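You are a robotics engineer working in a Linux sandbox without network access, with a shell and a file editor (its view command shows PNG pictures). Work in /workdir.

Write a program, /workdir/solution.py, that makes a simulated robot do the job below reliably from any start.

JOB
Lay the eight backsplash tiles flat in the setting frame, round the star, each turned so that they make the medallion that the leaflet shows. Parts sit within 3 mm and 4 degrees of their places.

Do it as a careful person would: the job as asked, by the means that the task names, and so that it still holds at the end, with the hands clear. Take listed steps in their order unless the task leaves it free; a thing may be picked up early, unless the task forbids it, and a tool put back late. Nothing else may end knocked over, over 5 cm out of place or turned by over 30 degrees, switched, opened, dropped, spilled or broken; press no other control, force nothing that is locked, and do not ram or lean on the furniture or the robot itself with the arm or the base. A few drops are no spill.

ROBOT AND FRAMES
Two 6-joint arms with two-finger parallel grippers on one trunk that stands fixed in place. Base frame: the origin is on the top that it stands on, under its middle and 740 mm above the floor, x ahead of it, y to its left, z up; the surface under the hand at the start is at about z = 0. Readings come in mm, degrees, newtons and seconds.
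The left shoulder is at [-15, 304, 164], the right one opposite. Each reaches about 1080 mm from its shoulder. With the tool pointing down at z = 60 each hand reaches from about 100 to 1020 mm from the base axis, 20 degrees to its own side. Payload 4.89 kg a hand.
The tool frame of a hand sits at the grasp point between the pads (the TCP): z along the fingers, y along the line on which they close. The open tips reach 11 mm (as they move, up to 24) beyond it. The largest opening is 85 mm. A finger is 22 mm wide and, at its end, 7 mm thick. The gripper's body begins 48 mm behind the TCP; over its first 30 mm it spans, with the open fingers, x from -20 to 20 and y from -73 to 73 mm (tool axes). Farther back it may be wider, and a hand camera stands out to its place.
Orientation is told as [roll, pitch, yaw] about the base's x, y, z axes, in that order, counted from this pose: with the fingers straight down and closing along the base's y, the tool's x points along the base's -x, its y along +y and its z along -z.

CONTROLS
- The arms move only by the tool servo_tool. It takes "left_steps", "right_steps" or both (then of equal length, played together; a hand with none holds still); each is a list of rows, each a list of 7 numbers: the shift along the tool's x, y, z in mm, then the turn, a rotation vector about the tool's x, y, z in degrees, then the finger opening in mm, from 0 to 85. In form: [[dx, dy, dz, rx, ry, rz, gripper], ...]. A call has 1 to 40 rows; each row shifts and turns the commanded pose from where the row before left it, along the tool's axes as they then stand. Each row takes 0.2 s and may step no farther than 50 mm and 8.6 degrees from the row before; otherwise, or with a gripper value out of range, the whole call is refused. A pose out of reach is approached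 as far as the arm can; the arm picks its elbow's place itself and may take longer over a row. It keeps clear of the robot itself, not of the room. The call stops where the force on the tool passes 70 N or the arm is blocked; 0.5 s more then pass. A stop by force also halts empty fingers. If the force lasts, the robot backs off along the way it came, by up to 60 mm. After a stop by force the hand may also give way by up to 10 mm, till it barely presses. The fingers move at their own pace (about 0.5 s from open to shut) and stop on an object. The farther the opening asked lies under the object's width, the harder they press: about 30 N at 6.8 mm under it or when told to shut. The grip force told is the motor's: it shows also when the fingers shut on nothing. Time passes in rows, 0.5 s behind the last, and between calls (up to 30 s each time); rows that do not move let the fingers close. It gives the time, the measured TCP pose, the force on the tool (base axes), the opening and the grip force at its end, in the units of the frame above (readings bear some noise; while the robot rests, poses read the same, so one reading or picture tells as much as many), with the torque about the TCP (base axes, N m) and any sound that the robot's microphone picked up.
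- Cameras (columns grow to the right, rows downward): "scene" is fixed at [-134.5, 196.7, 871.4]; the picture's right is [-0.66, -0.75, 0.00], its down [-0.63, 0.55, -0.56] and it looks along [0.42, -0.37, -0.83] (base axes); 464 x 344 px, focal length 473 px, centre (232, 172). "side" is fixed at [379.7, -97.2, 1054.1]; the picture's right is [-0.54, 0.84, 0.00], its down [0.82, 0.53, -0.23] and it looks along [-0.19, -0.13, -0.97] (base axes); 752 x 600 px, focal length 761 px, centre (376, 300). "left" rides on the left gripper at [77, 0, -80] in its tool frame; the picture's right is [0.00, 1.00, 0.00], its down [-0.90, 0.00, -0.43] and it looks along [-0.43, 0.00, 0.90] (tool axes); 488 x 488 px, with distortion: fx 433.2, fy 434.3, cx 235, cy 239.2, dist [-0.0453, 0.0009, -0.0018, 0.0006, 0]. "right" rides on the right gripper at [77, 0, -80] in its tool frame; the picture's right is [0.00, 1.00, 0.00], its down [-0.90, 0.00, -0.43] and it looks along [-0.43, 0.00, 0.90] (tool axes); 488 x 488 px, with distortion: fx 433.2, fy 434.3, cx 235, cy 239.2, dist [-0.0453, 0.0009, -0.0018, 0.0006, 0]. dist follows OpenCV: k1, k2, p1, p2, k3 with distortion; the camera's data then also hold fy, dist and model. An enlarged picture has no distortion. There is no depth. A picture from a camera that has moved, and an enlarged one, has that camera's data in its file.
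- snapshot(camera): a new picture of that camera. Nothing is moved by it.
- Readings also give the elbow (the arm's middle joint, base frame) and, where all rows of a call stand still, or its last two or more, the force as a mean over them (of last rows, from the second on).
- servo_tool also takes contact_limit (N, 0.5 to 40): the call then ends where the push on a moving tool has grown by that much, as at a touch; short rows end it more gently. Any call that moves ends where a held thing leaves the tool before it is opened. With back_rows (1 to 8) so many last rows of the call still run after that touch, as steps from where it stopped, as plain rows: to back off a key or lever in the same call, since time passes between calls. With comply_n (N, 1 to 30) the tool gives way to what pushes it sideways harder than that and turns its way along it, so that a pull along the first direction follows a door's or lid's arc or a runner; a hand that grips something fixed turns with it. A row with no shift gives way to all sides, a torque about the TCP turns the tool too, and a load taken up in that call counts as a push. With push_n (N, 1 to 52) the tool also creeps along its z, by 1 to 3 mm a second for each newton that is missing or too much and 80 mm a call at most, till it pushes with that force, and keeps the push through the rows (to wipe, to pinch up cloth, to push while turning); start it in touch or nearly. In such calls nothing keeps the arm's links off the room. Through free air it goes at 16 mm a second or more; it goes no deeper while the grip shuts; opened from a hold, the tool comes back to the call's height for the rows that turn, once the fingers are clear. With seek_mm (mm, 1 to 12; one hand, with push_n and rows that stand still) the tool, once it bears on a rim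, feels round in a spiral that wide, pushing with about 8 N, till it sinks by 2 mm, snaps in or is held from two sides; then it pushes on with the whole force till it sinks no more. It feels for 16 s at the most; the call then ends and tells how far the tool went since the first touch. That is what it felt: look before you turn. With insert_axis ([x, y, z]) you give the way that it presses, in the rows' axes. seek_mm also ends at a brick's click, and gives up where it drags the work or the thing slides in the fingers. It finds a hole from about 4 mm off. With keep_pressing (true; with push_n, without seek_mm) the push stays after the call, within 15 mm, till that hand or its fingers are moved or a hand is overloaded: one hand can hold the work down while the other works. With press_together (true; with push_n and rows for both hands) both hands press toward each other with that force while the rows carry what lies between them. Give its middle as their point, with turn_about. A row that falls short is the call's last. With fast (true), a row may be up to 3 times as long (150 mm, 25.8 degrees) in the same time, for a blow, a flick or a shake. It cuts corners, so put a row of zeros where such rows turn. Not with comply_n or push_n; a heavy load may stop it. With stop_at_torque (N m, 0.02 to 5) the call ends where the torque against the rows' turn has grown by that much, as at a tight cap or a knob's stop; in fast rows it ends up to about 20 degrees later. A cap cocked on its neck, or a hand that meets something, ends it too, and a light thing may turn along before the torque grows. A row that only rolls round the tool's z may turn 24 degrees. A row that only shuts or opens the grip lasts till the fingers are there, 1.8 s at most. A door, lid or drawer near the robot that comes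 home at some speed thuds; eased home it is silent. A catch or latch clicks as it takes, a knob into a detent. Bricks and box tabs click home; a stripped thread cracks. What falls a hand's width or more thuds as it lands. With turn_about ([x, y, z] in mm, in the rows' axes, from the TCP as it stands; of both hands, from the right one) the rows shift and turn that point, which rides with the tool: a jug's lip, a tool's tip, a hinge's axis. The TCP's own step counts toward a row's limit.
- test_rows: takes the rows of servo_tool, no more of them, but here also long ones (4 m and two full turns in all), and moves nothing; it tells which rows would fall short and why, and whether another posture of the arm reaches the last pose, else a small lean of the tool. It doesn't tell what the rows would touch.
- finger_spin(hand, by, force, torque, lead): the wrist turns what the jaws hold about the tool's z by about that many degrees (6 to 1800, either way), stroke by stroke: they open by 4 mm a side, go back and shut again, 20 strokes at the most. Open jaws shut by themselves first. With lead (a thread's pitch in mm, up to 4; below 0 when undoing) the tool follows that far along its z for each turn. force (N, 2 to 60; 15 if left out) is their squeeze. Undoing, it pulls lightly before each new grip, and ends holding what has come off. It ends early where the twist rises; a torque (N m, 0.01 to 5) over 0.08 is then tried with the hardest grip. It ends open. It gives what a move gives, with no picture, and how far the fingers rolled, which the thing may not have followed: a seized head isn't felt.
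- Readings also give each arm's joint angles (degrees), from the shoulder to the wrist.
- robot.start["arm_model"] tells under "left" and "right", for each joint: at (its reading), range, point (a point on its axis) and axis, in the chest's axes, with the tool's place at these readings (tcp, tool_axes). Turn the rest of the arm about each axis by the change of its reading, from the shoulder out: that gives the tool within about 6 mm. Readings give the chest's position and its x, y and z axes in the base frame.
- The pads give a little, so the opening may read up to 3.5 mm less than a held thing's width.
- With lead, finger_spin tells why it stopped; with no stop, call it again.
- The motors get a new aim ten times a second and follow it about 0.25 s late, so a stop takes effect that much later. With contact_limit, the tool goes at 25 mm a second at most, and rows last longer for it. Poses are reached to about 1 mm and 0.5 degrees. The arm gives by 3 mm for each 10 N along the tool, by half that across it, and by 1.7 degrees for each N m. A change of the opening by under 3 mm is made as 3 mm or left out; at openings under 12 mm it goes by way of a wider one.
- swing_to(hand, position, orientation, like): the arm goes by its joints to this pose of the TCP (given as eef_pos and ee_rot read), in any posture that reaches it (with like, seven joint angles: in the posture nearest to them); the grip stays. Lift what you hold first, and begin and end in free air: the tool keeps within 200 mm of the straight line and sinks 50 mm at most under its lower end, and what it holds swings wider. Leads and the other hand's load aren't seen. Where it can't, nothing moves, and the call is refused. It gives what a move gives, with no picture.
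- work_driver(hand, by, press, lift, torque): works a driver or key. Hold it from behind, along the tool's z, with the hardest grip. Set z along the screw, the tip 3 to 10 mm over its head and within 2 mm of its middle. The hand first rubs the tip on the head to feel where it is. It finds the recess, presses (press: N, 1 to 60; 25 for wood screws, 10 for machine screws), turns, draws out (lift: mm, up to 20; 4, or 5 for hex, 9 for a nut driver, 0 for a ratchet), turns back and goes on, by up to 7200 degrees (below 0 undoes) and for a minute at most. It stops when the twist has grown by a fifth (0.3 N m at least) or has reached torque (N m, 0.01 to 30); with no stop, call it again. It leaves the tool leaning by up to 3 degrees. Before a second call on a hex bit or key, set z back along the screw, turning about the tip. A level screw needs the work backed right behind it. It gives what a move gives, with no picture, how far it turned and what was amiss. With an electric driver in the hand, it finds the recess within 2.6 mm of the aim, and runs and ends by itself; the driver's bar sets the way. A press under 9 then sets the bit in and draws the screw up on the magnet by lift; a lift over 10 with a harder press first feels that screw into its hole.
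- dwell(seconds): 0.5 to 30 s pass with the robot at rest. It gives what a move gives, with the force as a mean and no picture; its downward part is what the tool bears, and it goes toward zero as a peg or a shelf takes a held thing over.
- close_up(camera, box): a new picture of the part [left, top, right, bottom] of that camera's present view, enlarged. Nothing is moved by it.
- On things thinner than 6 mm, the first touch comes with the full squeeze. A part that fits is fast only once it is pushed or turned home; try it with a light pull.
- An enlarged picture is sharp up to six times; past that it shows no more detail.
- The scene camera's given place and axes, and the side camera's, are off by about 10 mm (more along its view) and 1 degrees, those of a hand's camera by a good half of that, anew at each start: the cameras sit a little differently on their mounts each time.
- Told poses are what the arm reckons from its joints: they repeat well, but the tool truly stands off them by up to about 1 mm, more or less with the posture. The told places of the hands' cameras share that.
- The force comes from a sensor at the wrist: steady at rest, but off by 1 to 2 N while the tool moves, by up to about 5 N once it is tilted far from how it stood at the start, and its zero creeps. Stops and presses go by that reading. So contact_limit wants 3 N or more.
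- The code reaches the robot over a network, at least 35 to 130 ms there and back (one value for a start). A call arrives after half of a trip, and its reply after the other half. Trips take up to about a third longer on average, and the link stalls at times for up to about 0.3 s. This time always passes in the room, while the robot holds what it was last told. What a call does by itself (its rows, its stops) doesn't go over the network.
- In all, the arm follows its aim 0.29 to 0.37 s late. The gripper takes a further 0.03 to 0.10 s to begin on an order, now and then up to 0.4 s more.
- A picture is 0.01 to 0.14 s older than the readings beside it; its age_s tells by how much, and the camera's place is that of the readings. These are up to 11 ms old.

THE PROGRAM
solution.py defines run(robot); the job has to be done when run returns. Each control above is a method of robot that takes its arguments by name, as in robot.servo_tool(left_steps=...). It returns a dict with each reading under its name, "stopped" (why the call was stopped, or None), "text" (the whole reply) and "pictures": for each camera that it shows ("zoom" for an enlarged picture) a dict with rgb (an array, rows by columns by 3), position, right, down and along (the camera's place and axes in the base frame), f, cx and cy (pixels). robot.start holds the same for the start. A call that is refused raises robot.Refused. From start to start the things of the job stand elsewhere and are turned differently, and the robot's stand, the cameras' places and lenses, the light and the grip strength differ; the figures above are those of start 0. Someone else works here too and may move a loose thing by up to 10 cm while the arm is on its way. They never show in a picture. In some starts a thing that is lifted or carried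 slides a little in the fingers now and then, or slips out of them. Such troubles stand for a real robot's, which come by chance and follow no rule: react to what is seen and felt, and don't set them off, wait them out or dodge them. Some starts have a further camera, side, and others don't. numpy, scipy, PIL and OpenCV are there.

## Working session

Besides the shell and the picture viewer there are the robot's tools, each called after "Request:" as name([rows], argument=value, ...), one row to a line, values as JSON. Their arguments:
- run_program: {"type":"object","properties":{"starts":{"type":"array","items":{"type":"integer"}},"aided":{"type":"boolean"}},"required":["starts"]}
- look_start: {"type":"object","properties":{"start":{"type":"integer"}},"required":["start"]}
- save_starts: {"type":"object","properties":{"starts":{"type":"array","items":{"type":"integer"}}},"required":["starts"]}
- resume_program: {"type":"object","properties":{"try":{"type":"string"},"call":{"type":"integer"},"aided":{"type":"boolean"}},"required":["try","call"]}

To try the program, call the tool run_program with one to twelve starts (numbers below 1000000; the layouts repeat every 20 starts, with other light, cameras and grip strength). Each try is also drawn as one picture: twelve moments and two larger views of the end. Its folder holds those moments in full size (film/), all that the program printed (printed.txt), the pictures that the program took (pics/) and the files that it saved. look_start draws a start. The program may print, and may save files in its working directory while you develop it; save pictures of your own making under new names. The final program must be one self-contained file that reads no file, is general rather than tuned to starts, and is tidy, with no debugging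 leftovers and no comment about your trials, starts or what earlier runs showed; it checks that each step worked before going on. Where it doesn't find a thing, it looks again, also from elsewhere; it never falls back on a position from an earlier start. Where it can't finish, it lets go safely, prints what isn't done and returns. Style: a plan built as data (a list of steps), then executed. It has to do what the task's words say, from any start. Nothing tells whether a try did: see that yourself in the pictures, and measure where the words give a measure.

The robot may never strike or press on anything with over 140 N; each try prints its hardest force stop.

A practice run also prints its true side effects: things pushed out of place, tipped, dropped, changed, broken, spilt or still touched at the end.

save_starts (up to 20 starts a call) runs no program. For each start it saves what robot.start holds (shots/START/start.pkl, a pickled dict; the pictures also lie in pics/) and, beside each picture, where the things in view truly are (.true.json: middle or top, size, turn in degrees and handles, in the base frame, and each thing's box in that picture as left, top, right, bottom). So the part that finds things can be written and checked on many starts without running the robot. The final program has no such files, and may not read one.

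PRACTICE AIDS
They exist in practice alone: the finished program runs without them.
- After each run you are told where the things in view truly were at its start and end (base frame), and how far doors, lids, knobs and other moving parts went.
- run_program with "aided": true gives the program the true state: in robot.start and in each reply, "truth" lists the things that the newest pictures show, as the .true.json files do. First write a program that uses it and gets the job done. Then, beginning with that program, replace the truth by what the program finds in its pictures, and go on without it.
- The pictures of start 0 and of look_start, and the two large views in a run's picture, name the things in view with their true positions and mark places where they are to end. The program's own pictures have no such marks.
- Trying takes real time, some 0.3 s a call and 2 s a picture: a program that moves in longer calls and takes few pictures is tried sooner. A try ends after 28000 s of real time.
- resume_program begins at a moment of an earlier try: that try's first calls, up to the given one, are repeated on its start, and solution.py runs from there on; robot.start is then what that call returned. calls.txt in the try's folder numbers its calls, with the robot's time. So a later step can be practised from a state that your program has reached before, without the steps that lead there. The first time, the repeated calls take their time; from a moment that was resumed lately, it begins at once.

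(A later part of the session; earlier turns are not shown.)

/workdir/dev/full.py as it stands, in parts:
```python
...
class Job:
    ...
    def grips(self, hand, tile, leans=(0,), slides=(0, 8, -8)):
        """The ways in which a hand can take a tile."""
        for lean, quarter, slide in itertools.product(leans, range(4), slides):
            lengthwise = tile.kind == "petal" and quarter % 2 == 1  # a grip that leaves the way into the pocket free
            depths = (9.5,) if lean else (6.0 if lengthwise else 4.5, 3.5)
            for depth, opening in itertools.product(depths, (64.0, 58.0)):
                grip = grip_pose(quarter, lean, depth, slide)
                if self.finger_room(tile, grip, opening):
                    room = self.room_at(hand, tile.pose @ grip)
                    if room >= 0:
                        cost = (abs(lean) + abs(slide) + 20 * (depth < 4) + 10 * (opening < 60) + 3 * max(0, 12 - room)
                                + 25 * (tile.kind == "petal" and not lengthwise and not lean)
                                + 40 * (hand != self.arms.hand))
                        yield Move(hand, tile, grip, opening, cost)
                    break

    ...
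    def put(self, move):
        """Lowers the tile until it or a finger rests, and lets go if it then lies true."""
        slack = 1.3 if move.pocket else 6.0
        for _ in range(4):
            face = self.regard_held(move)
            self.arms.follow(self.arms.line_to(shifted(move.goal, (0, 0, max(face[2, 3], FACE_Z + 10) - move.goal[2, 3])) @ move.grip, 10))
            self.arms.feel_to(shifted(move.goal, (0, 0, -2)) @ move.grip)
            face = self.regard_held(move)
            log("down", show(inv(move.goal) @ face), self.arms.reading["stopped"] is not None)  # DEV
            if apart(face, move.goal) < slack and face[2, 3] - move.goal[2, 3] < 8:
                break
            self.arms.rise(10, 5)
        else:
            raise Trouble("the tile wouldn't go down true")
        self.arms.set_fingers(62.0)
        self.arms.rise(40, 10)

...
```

```bash
cd /workdir; for n in 6; do echo "== $n"; grep -n -B26 -A12 "^at " runs/009_start$n/log.txt | grep -v "held change" | cut -c1-190; done;  for n in 7; do echo "== $n"; grep -n -B5 -A8 "^at " runs/009_start$n/log.txt | cut -c1-190; done
```

```text
== 6
52-CHECK ('petal', 1) True (-0.1 -0.4 -0.5 yaw -0.5 tilt 0.2)
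53-MOVE right petal (167.0 64.5 12.0 yaw 161.7 tilt 0.0) tool [166.95  64.45  28.5    0.     0.   -18.29] 64.0 to ('petal', 3) (351.4 -50.0 27.0 yaw -89.9 tilt 0.0) 53.93 t 112.9
54-measure petal (166.9 64.7 11.2 yaw 161.6 tilt 0.2) 1.0
55-seen petal (166.5 64.8 12.0 yaw 161.6 tilt 0.0) 0.99
56-measure petal (167.0 64.5 44.0 yaw 161.6 tilt 0.1) 1.0
58-measure petal (352.0 -49.7 43.8 yaw -90.1 tilt 0.6) 1.0
60-measure petal (352.7 -50.3 28.7 yaw -89.8 tilt 0.4) 1.0
62-down (0.3 1.3 1.7 yaw 0.1 tilt 0.0) True
63-measure petal (350.7 -50.2 39.1 yaw -89.7 tilt 0.5) 1.0
65-measure petal (352.9 -50.1 28.9 yaw -89.9 tilt 0.4) 1.0
67-down (0.1 1.5 1.9 yaw -0.0 tilt 0.1) True
68-measure petal (351.0 -50.1 39.1 yaw -90.0 tilt 0.5) 1.0
70-measure petal (353.0 -49.9 29.0 yaw -89.9 tilt 0.6) 1.0
72-down (-0.1 1.6 2.0 yaw 0.0 tilt 0.1) True
73-measure petal (351.8 -50.3 39.4 yaw -89.9 tilt 0.6) 1.0
75-measure petal (352.8 -49.6 29.3 yaw -89.9 tilt 0.5) 1.0
77-down (-0.4 1.4 2.3 yaw -0.0 tilt 0.1) True
78:at [351.7 -50.5  56.8   0.    0.   89.9] 52.1 t 145.6
79-seen petal (352.3 -49.4 31.6 yaw -90.2 tilt 0.0) 0.91
80-seen corner (405.2 -183.4 12.0 yaw -70.4 tilt 0.0) 0.99
81-MOVE right petal (352.3 -49.4 31.6 yaw -90.2 tilt 0.0) tool [ 3.5232e+02 -4.9370e+01  4.6600e+01  0.0000e+00  0.0000e+00 -1.7000e-01] 64.0 to ('petal', 3) (351.4 -50.0 27.0 yaw -89.9 tilt
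82-measure petal (353.0 -49.8 26.2 yaw -90.2 tilt 0.1) 1.0
83-seen petal (349.8 -49.9 31.6 yaw -90.1 tilt 0.0) 0.81
84-measure petal (352.5 -49.6 44.9 yaw -89.8 tilt 0.2) 1.0
86-measure petal (351.5 -49.6 44.9 yaw -90.3 tilt 0.3) 1.0
88-measure petal (351.2 -49.4 29.7 yaw -89.8 tilt 0.3) 1.0
90-down (-0.6 -0.2 2.7 yaw 0.1 tilt 0.2) True
--
94-measure corner (404.9 -183.5 11.2 yaw -70.6 tilt 0.5) 0.92
95-seen corner (405.1 -183.8 12.0 yaw -70.5 tilt 0.0) 0.92
96-measure corner (404.7 -183.0 43.7 yaw -70.6 tilt 0.5) 0.97
98-measure corner (350.8 -106.6 44.7 yaw -179.6 tilt 0.4) 0.98
100-measure corner (352.1 -106.8 29.7 yaw 179.8 tilt 0.4) 0.97
102-down (-0.6 0.2 2.7 yaw -0.3 tilt 0.3) True
103-measure corner (351.8 -107.1 25.7 yaw -179.8 tilt 0.8) 1.0
104-CHECK ('corner', 2) True (-0.3 0.5 -1.3 yaw 0.1 tilt 0.8)
105-MOVE right corner (304.5 141.9 12.0 yaw 74.0 tilt 0.0) tool [304.49 141.9   28.5    0.     0.    74.01] 64.0 to ('corner', 0) (238.1 6.4 27.0 yaw 0.1 tilt 0.0) 20.02 t 193.3
106-measure corner (304.6 142.2 11.4 yaw 74.0 tilt 0.4) 0.99
107-seen corner (304.5 141.9 12.0 yaw 74.1 tilt 0.0) 0.99
108-measure corner (303.7 142.2 43.6 yaw 74.1 tilt 0.4) 0.98
110-measure corner (237.1 6.0 45.4 yaw 0.0 tilt 0.4) 1.0
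112-measure corner (239.0 6.8 30.6 yaw -0.0 tilt 0.4) 1.0
114-down (0.9 0.4 3.6 yaw -0.1 tilt 0.4) True
115-measure corner (238.8 6.5 26.1 yaw -0.1 tilt 0.6) 0.99
116-CHECK ('corner', 0) True (0.7 0.1 -0.9 yaw -0.2 tilt 0.6)
117-MOVE right corner (247.5 232.0 12.0 yaw -136.3 tilt 0.0) tool [247.46 231.99  28.5    0.     0.   -46.29] 64.0 to ('corner', 3) (351.3 6.6 27.0 yaw -89.9 tilt 0.0) 27.91 t 213.3
118-measure corner (248.1 231.6 11.1 yaw -136.1 tilt 0.2) 1.0
119-seen corner (247.8 231.9 12.0 yaw -136.2 tilt 0.0) 1.0
120:at [ 2.476e+02  2.316e+02  2.780e+01 -1.000e-01 -1.000e-01 -4.570e+01] 44.4 t 220.2
121-seen corner (299.0 308.6 12.0 yaw -137.0 tilt 0.0) 0.99
122-MOVE right corner (299.0 308.6 12.0 yaw -137.0 tilt 0.0) tool [299.01 308.61  28.5    0.     0.   -47.02] 64.0 to ('corner', 3) (351.3 6.6 27.0 yaw -89.9 tilt 0.0) 33.79 t 224.6
123-measure corner (299.8 308.4 11.5 yaw -137.1 tilt 0.1) 1.0
124-seen corner (299.6 308.6 12.0 yaw -137.1 tilt 0.0) 1.0
125-measure corner (299.2 308.0 44.5 yaw -137.1 tilt 0.2) 0.99
127-measure corner (352.1 6.5 45.9 yaw -89.5 tilt 0.2) 0.99
129-measure corner (351.5 7.1 30.7 yaw -90.2 tilt 0.6) 1.0
131-down (-0.5 0.2 3.7 yaw -0.3 tilt 0.3) True
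132-measure corner (351.6 6.7 26.4 yaw -90.4 tilt 0.0) 1.0
== 7
29-MOVE right petal (262.1 206.1 12.0 yaw 141.6 tilt 0.0) tool [262.14 206.07  27.     0.     0.    51.6 ] 64.0 to ('petal', 0) (245.1 -43.2 27.0 yaw 0.3 tilt 0.0) 34.41 t 69.6
30-measure petal (262.6 206.0 11.4 yaw 141.5 tilt 0.1) 1.0
31-seen petal (262.4 205.8 12.0 yaw 141.6 tilt 0.0) 1.0
32-measure petal (262.1 206.1 44.1 yaw 141.6 tilt 0.0) 1.0
33-held change (0.4 0.2 -0.3 yaw 0.2 tilt 0.0) 51.9
34:at [234.5 141.9  60.    0.3  -0.3  -2.9] 44.5 t 83.9
35-seen petal (241.3 165.0 12.0 yaw 105.0 tilt 0.0) 1.0
36-seen corner (103.1 232.8 12.0 yaw 137.3 tilt 0.0) 1.0
37-MOVE right petal (241.3 165.0 12.0 yaw 105.0 tilt 0.0) tool [ 241.25  165.04   27.      0.      0.   -165.04] 64.0 to ('petal', 0) (245.1 -43.2 27.0 yaw 0.3 tilt 0.0) 27.81 t 87.8
38-measure petal (240.5 164.5 11.1 yaw 104.8 tilt 0.4) 1.0
39-seen petal (241.1 164.6 12.0 yaw 105.1 tilt 0.0) 0.97
40-measure petal (241.1 163.7 43.9 yaw 105.0 tilt 0.2) 1.0
41-held change (-0.4 0.5 -1.1 yaw -0.1 tilt 0.0) 51.9
42-measure petal (244.8 -42.8 44.2 yaw 0.7 tilt 0.6) 1.0
--
96-measure corner (301.5 -156.7 25.7 yaw -179.8 tilt 0.3) 0.97
97-CHECK ('corner', 2) True (-0.2 0.5 -1.3 yaw 0.1 tilt 0.3)
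98-MOVE left corner (176.7 -300.6 12.0 yaw -46.6 tilt 0.0) tool [ 176.66 -300.58   28.5     0.      0.    133.39] 64.0 to ('corner', 1) (188.1 -156.3 27.0 yaw 90.1 tilt 0.0) 23.58 t 233.0
99-measure corner (175.2 -299.9 10.3 yaw -46.7 tilt 0.3) 1.0
100-seen corner (175.8 -300.6 12.0 yaw -46.6 tilt 0.0) 0.99
101:at [ 1.765e+02 -3.007e+02  4.360e+01 -1.000e-01  0.000e+00 -2.267e+02] 44.1 t 242.2
102-seen corner (175.2 -300.2 12.0 yaw -46.7 tilt 0.0) 0.95
103-TEST 27 left hand would fall short: row 14 (row 14: the arm would meet the robot's body; short by 15.0 mm and 0.0 degrees; another posture of the arm reaches the last pose)
104-refused left [ 175.23 -300.18   28.5     0.      0.    -46.74] True True
105-TEST 29 left hand would fall short: row 5 (row 5: the arm would meet the robot's body; short by 15.0 mm and 0.0 degrees; another posture of the arm reaches the last pose)
106-refused left [ 175.23 -300.18   28.5     0.      0.    133.26] True True
107-MOVE left corner (175.2 -300.2 12.0 yaw -46.7 tilt 0.0) tool [ 175.23 -300.18   28.5     0.      0.   -136.74] 64.0 to ('corner', 1) (188.1 -156.3 27.0 yaw 90.1 tilt 0.0) 23.56 t 246.7
108-measure corner (175.3 -301.0 10.3 yaw -46.5 tilt 0.4) 0.99
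109-seen corner (175.9 -300.4 12.0 yaw -46.6 tilt 0.0) 0.94
```

```bash
cd /workdir; sed -e 's/depths = (9.5,) if lean else (6.0 if lengthwise else 4.5, 3.5)/depths = (9.5,) if lean else (9.5, 4.5)/' -e 's/face\[2, 3\] - move.goal\[2, 3\] < 8:/face[2, 3] - move.goal[2, 3] < 12:/' -e 's/slack = 1.3 if/slack = 2.2 if/' -e 's/FACE_Z + 10) - move.goal/FACE_Z + 16) - move.goal/' dev/full.py > solution.py; diff dev/full.py solution.py | grep '^>'
```

```text
>             depths = (9.5,) if lean else (9.5, 4.5)
>         slack = 2.2 if move.pocket else 6.0
>             self.arms.follow(self.arms.line_to(shifted(move.goal, (0, 0, max(face[2, 3], FACE_Z + 16) - move.goal[2, 3])) @ move.grip, 10))
>             if apart(face, move.goal) < slack and face[2, 3] - move.goal[2, 3] < 12:
```

Request:
run_program(starts=[3,5,7])

```text
start 3: the program ran to its end; ended at 312 s after 221 calls; force stops 0; side effects: none; picture: runs/010_start3/film.png
truly, at the start (base frame, mm): petal tile middle [277.0, 56.0, 6.0], turned 50.0 degrees; petal tile middle [378.0, -294.0, 6.0], turned -22.0 degrees; petal tile middle [114.0, -84.0, 6.0], turned 108.0 degrees; petal tile middle [109.0, -236.0, 6.0], turned 31.0 degrees; corner tile middle [243.0, -311.0, 6.0], turned 154.0 degrees; corner tile middle [332.0, 223.0, 6.0], turned -151.0 degrees; corner tile middle [132.0, 32.0, 6.0], turned -14.0 degrees; corner tile middle [394.0, -401.0, 6.0], turned -21.0 degrees; leaflet middle [581.0, -158.0, 133.0], turned -85.0 degrees
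truly, at the end (base frame, mm): petal tile middle [294.0, -93.0, 21.0], turned 0.0 degrees; petal tile middle [351.0, -149.0, 21.0], turned -90.0 degrees; petal tile middle [238.0, -151.0, 21.0], turned 90.0 degrees; petal tile middle [295.0, -207.0, 21.0], turned 180.0 degrees; corner tile middle [239.0, -207.0, 21.0], turned 90.0 degrees; corner tile middle [352.0, -94.0, 21.0], turned -90.0 degrees; corner tile middle [238.0, -93.0, 21.0], turned -1.0 degrees; corner tile middle [352.0, -207.0, 21.0], turned 180.0 degrees
the fingers didn't close on the tile; looking again
the fingers met something beside the tile; looking again
stopped in row 6 (left hand): the held thing left the tool; the commanded pose is now the measured one; looking again
All eight tiles lie in their pockets.

start 5: the program ran to its end; ended at 295 s after 207 calls; force stops 0; side effects: none; picture: runs/010_start5/film.png
truly, at the start (base frame, mm): petal tile middle [240.0, 107.0, 6.0], turned 136.0 degrees; petal tile middle [185.0, -303.0, 6.0], turned -144.0 degrees; petal tile middle [373.0, 196.0, 6.0], turned 170.0 degrees; petal tile middle [305.0, -391.0, 6.0], turned 60.0 degrees; corner tile middle [331.0, -244.0, 6.0], turned -72.0 degrees; corner tile middle [425.0, 108.0, 6.0], turned -97.0 degrees; corner tile middle [132.0, 193.0, 6.0], turned -54.0 degrees; corner tile middle [142.0, -145.0, 6.0], turned 104.0 degrees; leaflet middle [551.0, -167.0, 133.0], turned -102.0 degrees
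truly, at the end (base frame, mm): petal tile middle [239.0, -49.0, 21.0], turned 90.0 degrees; petal tile middle [294.0, 6.0, 21.0], turned 0.0 degrees; petal tile middle [351.0, -51.0, 21.0], turned -90.0 degrees; petal tile middle [295.0, -106.0, 21.0], turned 180.0 degrees; corner tile middle [352.0, -107.0, 21.0], turned -180.0 degrees; corner tile middle [353.0, 6.0, 21.0], turned -90.0 degrees; corner tile middle [238.0, 7.0, 21.0], turned 1.0 degrees; corner tile middle [239.0, -108.0, 21.0], turned 90.0 degrees; leaflet middle [551.0, -167.0, 133.0], turned -102.0 degrees
stopped in row 14 (right hand): the held thing left the tool; the commanded pose is now the measured one; looking again
All eight tiles lie in their pockets.

start 7: the program ran to its end; ended at 328 s after 210 calls; force stops 0; side effects: none; picture: runs/010_start7/film.png
truly, at the start (base frame, mm): petal tile middle [244.0, 147.0, 6.0], turned 143.0 degrees; petal tile middle [27.0, -255.0, 6.0], turned 159.0 degrees; petal tile middle [359.0, 220.0, 6.0], turned -132.0 degrees; petal tile middle [273.0, -396.0, 6.0], turned 4.0 degrees; corner tile middle [176.0, -301.0, 6.0], turned -47.0 degrees; corner tile middle [65.0, 87.0, 6.0], turned 116.0 degrees; corner tile middle [103.0, 233.0, 6.0], turned 137.0 degrees; corner tile middle [328.0, -275.0, 6.0], turned -163.0 degrees; leaflet middle [528.0, -183.0, 133.0], turned -88.0 degrees
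truly, at the end (base frame, mm): petal tile middle [245.0, -43.0, 21.0], turned 0.0 degrees; petal tile middle [244.0, -156.0, 21.0], turned -180.0 degrees; petal tile middle [302.0, -100.0, 21.0], turned -90.0 degrees; petal tile middle [188.0, -99.0, 21.0], turned 90.0 degrees; corner tile middle [187.0, -157.0, 21.0], turned 90.0 degrees; corner tile middle [189.0, -43.0, 21.0], turned 0.0 degrees; corner tile middle [303.0, -43.0, 21.0], turned -90.0 degrees; corner tile middle [301.0, -156.0, 21.0], turned 180.0 degrees; leaflet middle [528.0, -183.0, 133.0], turned -88.0 degrees
stopped in row 5 (left hand): the held thing left the tool; the commanded pose is now the measured one; looking again
All eight tiles lie in their pockets.
```

```bash
cd /workdir; for n in 3 5 7; do echo "== $n"; grep -n -B4 -A2 "^at " runs/010_start$n/log.txt | cut -c1-170; done; echo; grep -h "held change" runs/00[89]*/log.txt runs/010*/log.txt | tr -d '()' | awk '{d=sqrt($3*$3+$4*$4+$5*$5); if (d>2 || $9>0 || $7>1 || $7<-1) print}'; grep -h CHECK runs/010*/log.txt | head -30 | awk '{print $2,$3,$4,$5,$6,$7,$9,$11}' | column -c 200
```

```text
== 3
39-CHECK ('petal', 0) True (0.4 0.4 0.2 yaw 0.2 tilt 0.4)
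40-MOVE right petal (380.1 -291.4 12.0 yaw -21.8 tilt 0.0) tool [ 380.07 -291.43   23.5     0.      0.     68.16] 64.0 to ('petal', 3) (351.9 -149.3 27.0 yaw -89.5 tilt 0
41-measure petal (378.9 -294.0 11.9 yaw -21.8 tilt 0.3) 1.0
42-seen petal (378.8 -294.1 12.0 yaw -21.7 tilt 0.0) 1.0
43:at [ 379.  -293.8   23.2    0.     0.4   68.4] 44.4 t 94.7
44-seen petal (331.9 -374.4 12.0 yaw -39.7 tilt 0.0) 0.99
45-seen corner (395.7 -401.0 12.0 yaw -20.5 tilt 0.0) 0.99
46-seen corner (243.1 -311.7 12.0 yaw 154.5 tilt 0.0) 0.97
47-MOVE right petal (331.9 -374.4 12.0 yaw -39.7 tilt 0.0) tool [ 331.87 -374.41   23.5     0.      0.     50.34] 64.0 to ('petal', 3) (351.9 -149.3 27.0 yaw -89.5 tilt 0
48-measure petal (331.6 -374.0 11.9 yaw -39.6 tilt 0.2) 1.0
49-seen petal (331.6 -374.1 12.0 yaw -39.5 tilt 0.0) 1.0
50:at [ 3.316e+02 -3.742e+02  2.410e+01  0.000e+00  1.000e-01  5.050e+01] 64.4 t 106.8
51-seen petal (331.1 -373.6 12.0 yaw -39.6 tilt 0.0) 0.98
52-seen corner (395.0 -400.3 12.0 yaw -20.4 tilt 0.0) 0.95
--
70-measure petal (109.8 -235.6 10.7 yaw 31.0 tilt 0.9) 0.99
71-seen petal (110.2 -236.2 12.0 yaw 31.2 tilt 0.0) 0.98
72-measure petal (110.2 -235.5 44.1 yaw 31.1 tilt 0.5) 1.0
73-held change (0.4 0.4 -1.2 yaw 0.1 tilt 0.0) 52.0
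74:at [ 1.224e+02 -2.276e+02  5.620e+01  1.000e-01  1.000e-01 -1.981e+02] 44.4 t 189.0
75-seen petal (116.8 -232.3 12.0 yaw 51.9 tilt 0.0) 0.97
76-seen corner (243.4 -310.7 12.0 yaw 153.7 tilt 0.0) 0.93
== 5
29-measure petal (373.1 195.7 11.4 yaw 170.4 tilt 0.2) 1.0
30-seen petal (373.2 196.1 12.0 yaw 170.5 tilt 0.0) 1.0
31-measure petal (373.3 196.1 43.4 yaw 170.4 tilt 0.1) 1.0
32-held change (0.2 0.9 -1.5 yaw 0.0 tilt 0.0) 52.1
33:at [ 3.507e+02 -4.960e+01  5.890e+01 -2.000e-01 -4.000e-01  0.000e+00] 43.5 t 84.0
34-seen petal (351.5 -46.9 31.6 yaw -91.0 tilt 0.0) 0.96
35-seen corner (424.8 109.1 12.0 yaw -96.8 tilt 0.0) 0.99
== 7
38-calibrated left 6 [ 3.07 -0.78 -6.6 ] [-0.12  0.4   0.03] (244.6 -99.6 27.0 yaw -0.2 tilt 0.0) 0.24
39-MOVE left petal (273.0 -395.8 12.0 yaw 4.0 tilt 0.0) tool [ 273.03 -395.82   23.5     0.      0.    -85.99] 64.0 to ('petal', 2) (244.4 -156.2 27.0 yaw 179.8 tilt 0.0)
40-measure petal (272.3 -395.6 10.0 yaw 4.2 tilt 0.1) 1.0
41-seen petal (272.2 -394.6 12.0 yaw 4.2 tilt 0.0) 0.93
42:at [ 2.720e+02 -3.948e+02  5.630e+01 -4.000e-01 -2.000e-01 -8.550e+01] 44.5 t 137.0
43-seen petal (272.8 -393.6 12.0 yaw 5.9 tilt 0.0) 0.99
44-seen corner (327.2 -274.3 12.0 yaw -163.1 tilt 0.0) 0.94

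held change -0.8 -0.5 -1.6 yaw -1.3 tilt 5.7 52.4
held change -1.0 0.2 -4.4 yaw -0.3 tilt 11.1 52.4
held change -3.4 0.3 -0.8 yaw 0.1 tilt 0.0 52.4
held change -0.5 2.1 0.0 yaw 0.1 tilt 0.0 52.0
held change -0.2 1.8 -1.4 yaw 0.1 tilt 0.0 51.9
held change -0.5 1.6 -1.4 yaw 0.2 tilt 0.0 51.9
held change 0.2 -0.9 -1.8 yaw 0.1 tilt 0.0 51.9
held change 0.0 0.0 -2.6 yaw -0.2 tilt 0.0 52.0
held change -1.2 1.9 0.4 yaw -0.0 tilt 0.0 52.0
held change 1.0 0.1 -2.0 yaw -0.1 tilt 0.0 52.1
held change 0.4 -0.8 -3.8 yaw -0.1 tilt 0.0 51.9
held change -0.3 1.3 -4.9 yaw -0.4 tilt 0.0 51.9bash: column: command not found
```

```bash
cd /workdir; for f in runs/009*/log.txt runs/010*/log.txt; do echo "$f: $(grep -E '^(held change|MOVE|at )' $f | tr -d '()' | awk '/^MOVE/{printf " |"} /^at/{printf " X"} /^held/{printf " %s",$5; if($9>0) printf "t%s",$9}')"; done; grep -h CHECK runs/010*/log.txt | tr -d '(),' | awk '{printf "%s%s %s %s %s y%s t%s; ", substr($2,2,1),$3,$5,$6,$7,$9,$11}'; echo; grep -h ^down runs/010*/log.txt | tr -d '(),' | awk '{printf "%s %s %s; ", $2,$3,$4}'
```

```text
runs/009_start18/log.txt:  | 0.0 -0.4 0.1 | -0.9 -0.3 0.5 | 0.2 0.1 0.1 | -1.6t5.7 -4.4t11.1 -0.8 | -0.1 -0.2 0.5 | -0.1 0.3 -0.0 | 0.7 -0.6 0.4 | -0.1 0.0 0.1 | 0.8 -0.2 -0.2
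runs/009_start3/log.txt:  | -0.2 0.1 -0.2 | 0.1 0.0 0.4 | 0.5 -0.2 0.0 | -1.1 X | -0.7 0.1 -0.2 | -0.4 -0.1 0.6 | -0.3 0.1 -0.0 | -0.5 -0.3 0.2 | 0.6 -0.8 0.6
runs/009_start4/log.txt:  | -1.1 0.3 0.0 | -0.7 -0.0 0.0 | -0.6 0.0 -0.3 | -1.4 -0.0 0.1 | -0.3 0.4 -0.4 | -0.5 0.4 -0.5 | -0.5 0.4 -0.2 | 0.3 -0.1 -0.3
runs/009_start5/log.txt:  | -0.5 -0.3 0.1 | -0.6 -0.1 0.2 | X | -1.3 -0.0 0.1 | -0.3 -0.3 -0.2 | -0.7 -0.1 0.1 | -0.3 X | -0.5 0.2 -0.2 | -0.2 0.3 -0.1 | -0.5 0.4 -0.2
runs/009_start6/log.txt:  | -1.2 -0.3 0.1 | -1.2 -0.1 -0.1 | -0.1 -0.2 0.5 | -1.2 -0.2 0.1 0.1 0.2 -0.3 0.2 0.2 0.0 X | -0.3 0.2 -0.5 | -1.0 -0.1 0.1 | -0.8 0.2 0.1 | X | -0.5 -0.3 0.5 | -0.2 0.1 -0.1
runs/009_start7/log.txt:  | | -0.3 X | -1.1 0.1 -0.2 | -1.2 0.1 -0.2 | -1.4 -0.1 0.0 | -1.7 0.0 0.1 | -1.4 -0.2 -0.1 | X | -1.8 0.1 -0.2 | -0.7 -0.3 0.4 | -0.4 0.1 0.2
runs/010_start3/log.txt:  | -0.7 0.3 -0.4 | -0.0 -2.6 0.5 | X | X | | -0.2 -0.3 0.2 | -1.2 X | -0.7 0.4 -0.7 | -1.4 0.8 -0.4 | -0.9 0.0 -0.1 | -0.8 -0.2 0.4 | -0.5 0.0 0.1
runs/010_start5/log.txt:  | 0.4 -0.4 0.3 | -1.5 X | | 0.7 0.2 0.0 | -0.8 -0.2 -0.1 | -1.6 0.3 -0.2 | -0.9 -0.1 0.2 | -1.4 0.1 -0.1 | -2.0 0.8 -0.3 | -0.9 0.1 0.1
runs/010_start7/log.txt:  | -0.3 -0.3 0.0 | -0.4 0.2 -0.7 | X | -1.4 -0.2 -0.1 | -1.6 -0.0 0.1 | -0.9 -0.2 0.4 | -1.4 -3.8 0.2 | -0.7 -4.9 -0.0 | 0.1 0.0 0.0
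p1 -0.4 0.2 -0.3 y0.0 t0.3; p0 0.4 0.4 0.2 y0.2 t0.4; p3 -0.1 0.0 -0.5 y0.3 t0.5; p2 0.1 -0.1 -0.5 y-0.3 t0.6; c1 -0.2 -0.3 -0.8 y0.0 t0.2; c0 -1.1 1.1 -1.0 y-1.2 t1.3; c2 -0.7 0.3 -0.5 y-0.3 t0.3; c3 0.5 0.3 -1.1 y-0.7 t0.9; p1 0.3 -0.4 -0.6 y0.0 t0.2; p3 1.0 -0.3 -0.6 y0.1 t0.0; p2 0.2 -0.0 -1.1 y0.1 t0.1; p0 0.1 0.3 -1.2 y0.4 t0.6; c1 -0.3 0.1 -0.5 y0.4 t0.4; c3 1.0 1.5 -1.1 y-0.7 t0.9; c2 0.5 -0.2 -1.0 y0.2 t0.8; c0 0.1 -0.1 -0.4 y0.7 t0.3; p0 0.2 -0.1 -0.2 y-0.4 t0.1; p3 0.3 0.8 -0.6 y0.1 t0.3; p2 0.5 0.2 -1.5 y0.1 t0.2; p1 0.4 -0.1 -1.1 y0.3 t0.5; c2 -0.0 0.0 -1.4 y-0.2 t0.2; c1 -0.0 -0.1 -1.3 y0.1 t0.7; c0 0.2 0.2 -0.7 y-0.0 t0.3; c3 -0.3 1.3 0.1 y-0.3 t0.1; 
-0.5 0.4 1.5; 0.2 0.1 0.7; -0.1 -0.1 1.8; 0.0 0.4 1.0; -0.1 -0.7 8.2; 0.3 -0.2 7.9; -0.3 0.4 8.1; 0.0 0.3 8.4; 0.9 -0.2 2.3; 1.1 0.3 -0.5; 0.1 0.0 1.4; -0.0 -0.1 0.8; -0.8 0.2 7.9; 0.6 1.3 6.8; -0.1 -0.3 7.7; 0.3 -0.1 8.2; 0.1 0.4 1.5; 0.2 1.0 1.6; 0.7 0.2 -0.4; -0.1 -0.5 -0.0; 0.0 -0.1 7.4; -0.3 0.1 3.3; 0.3 -0.5 2.8; -0.4 0.5 9.2; 
```

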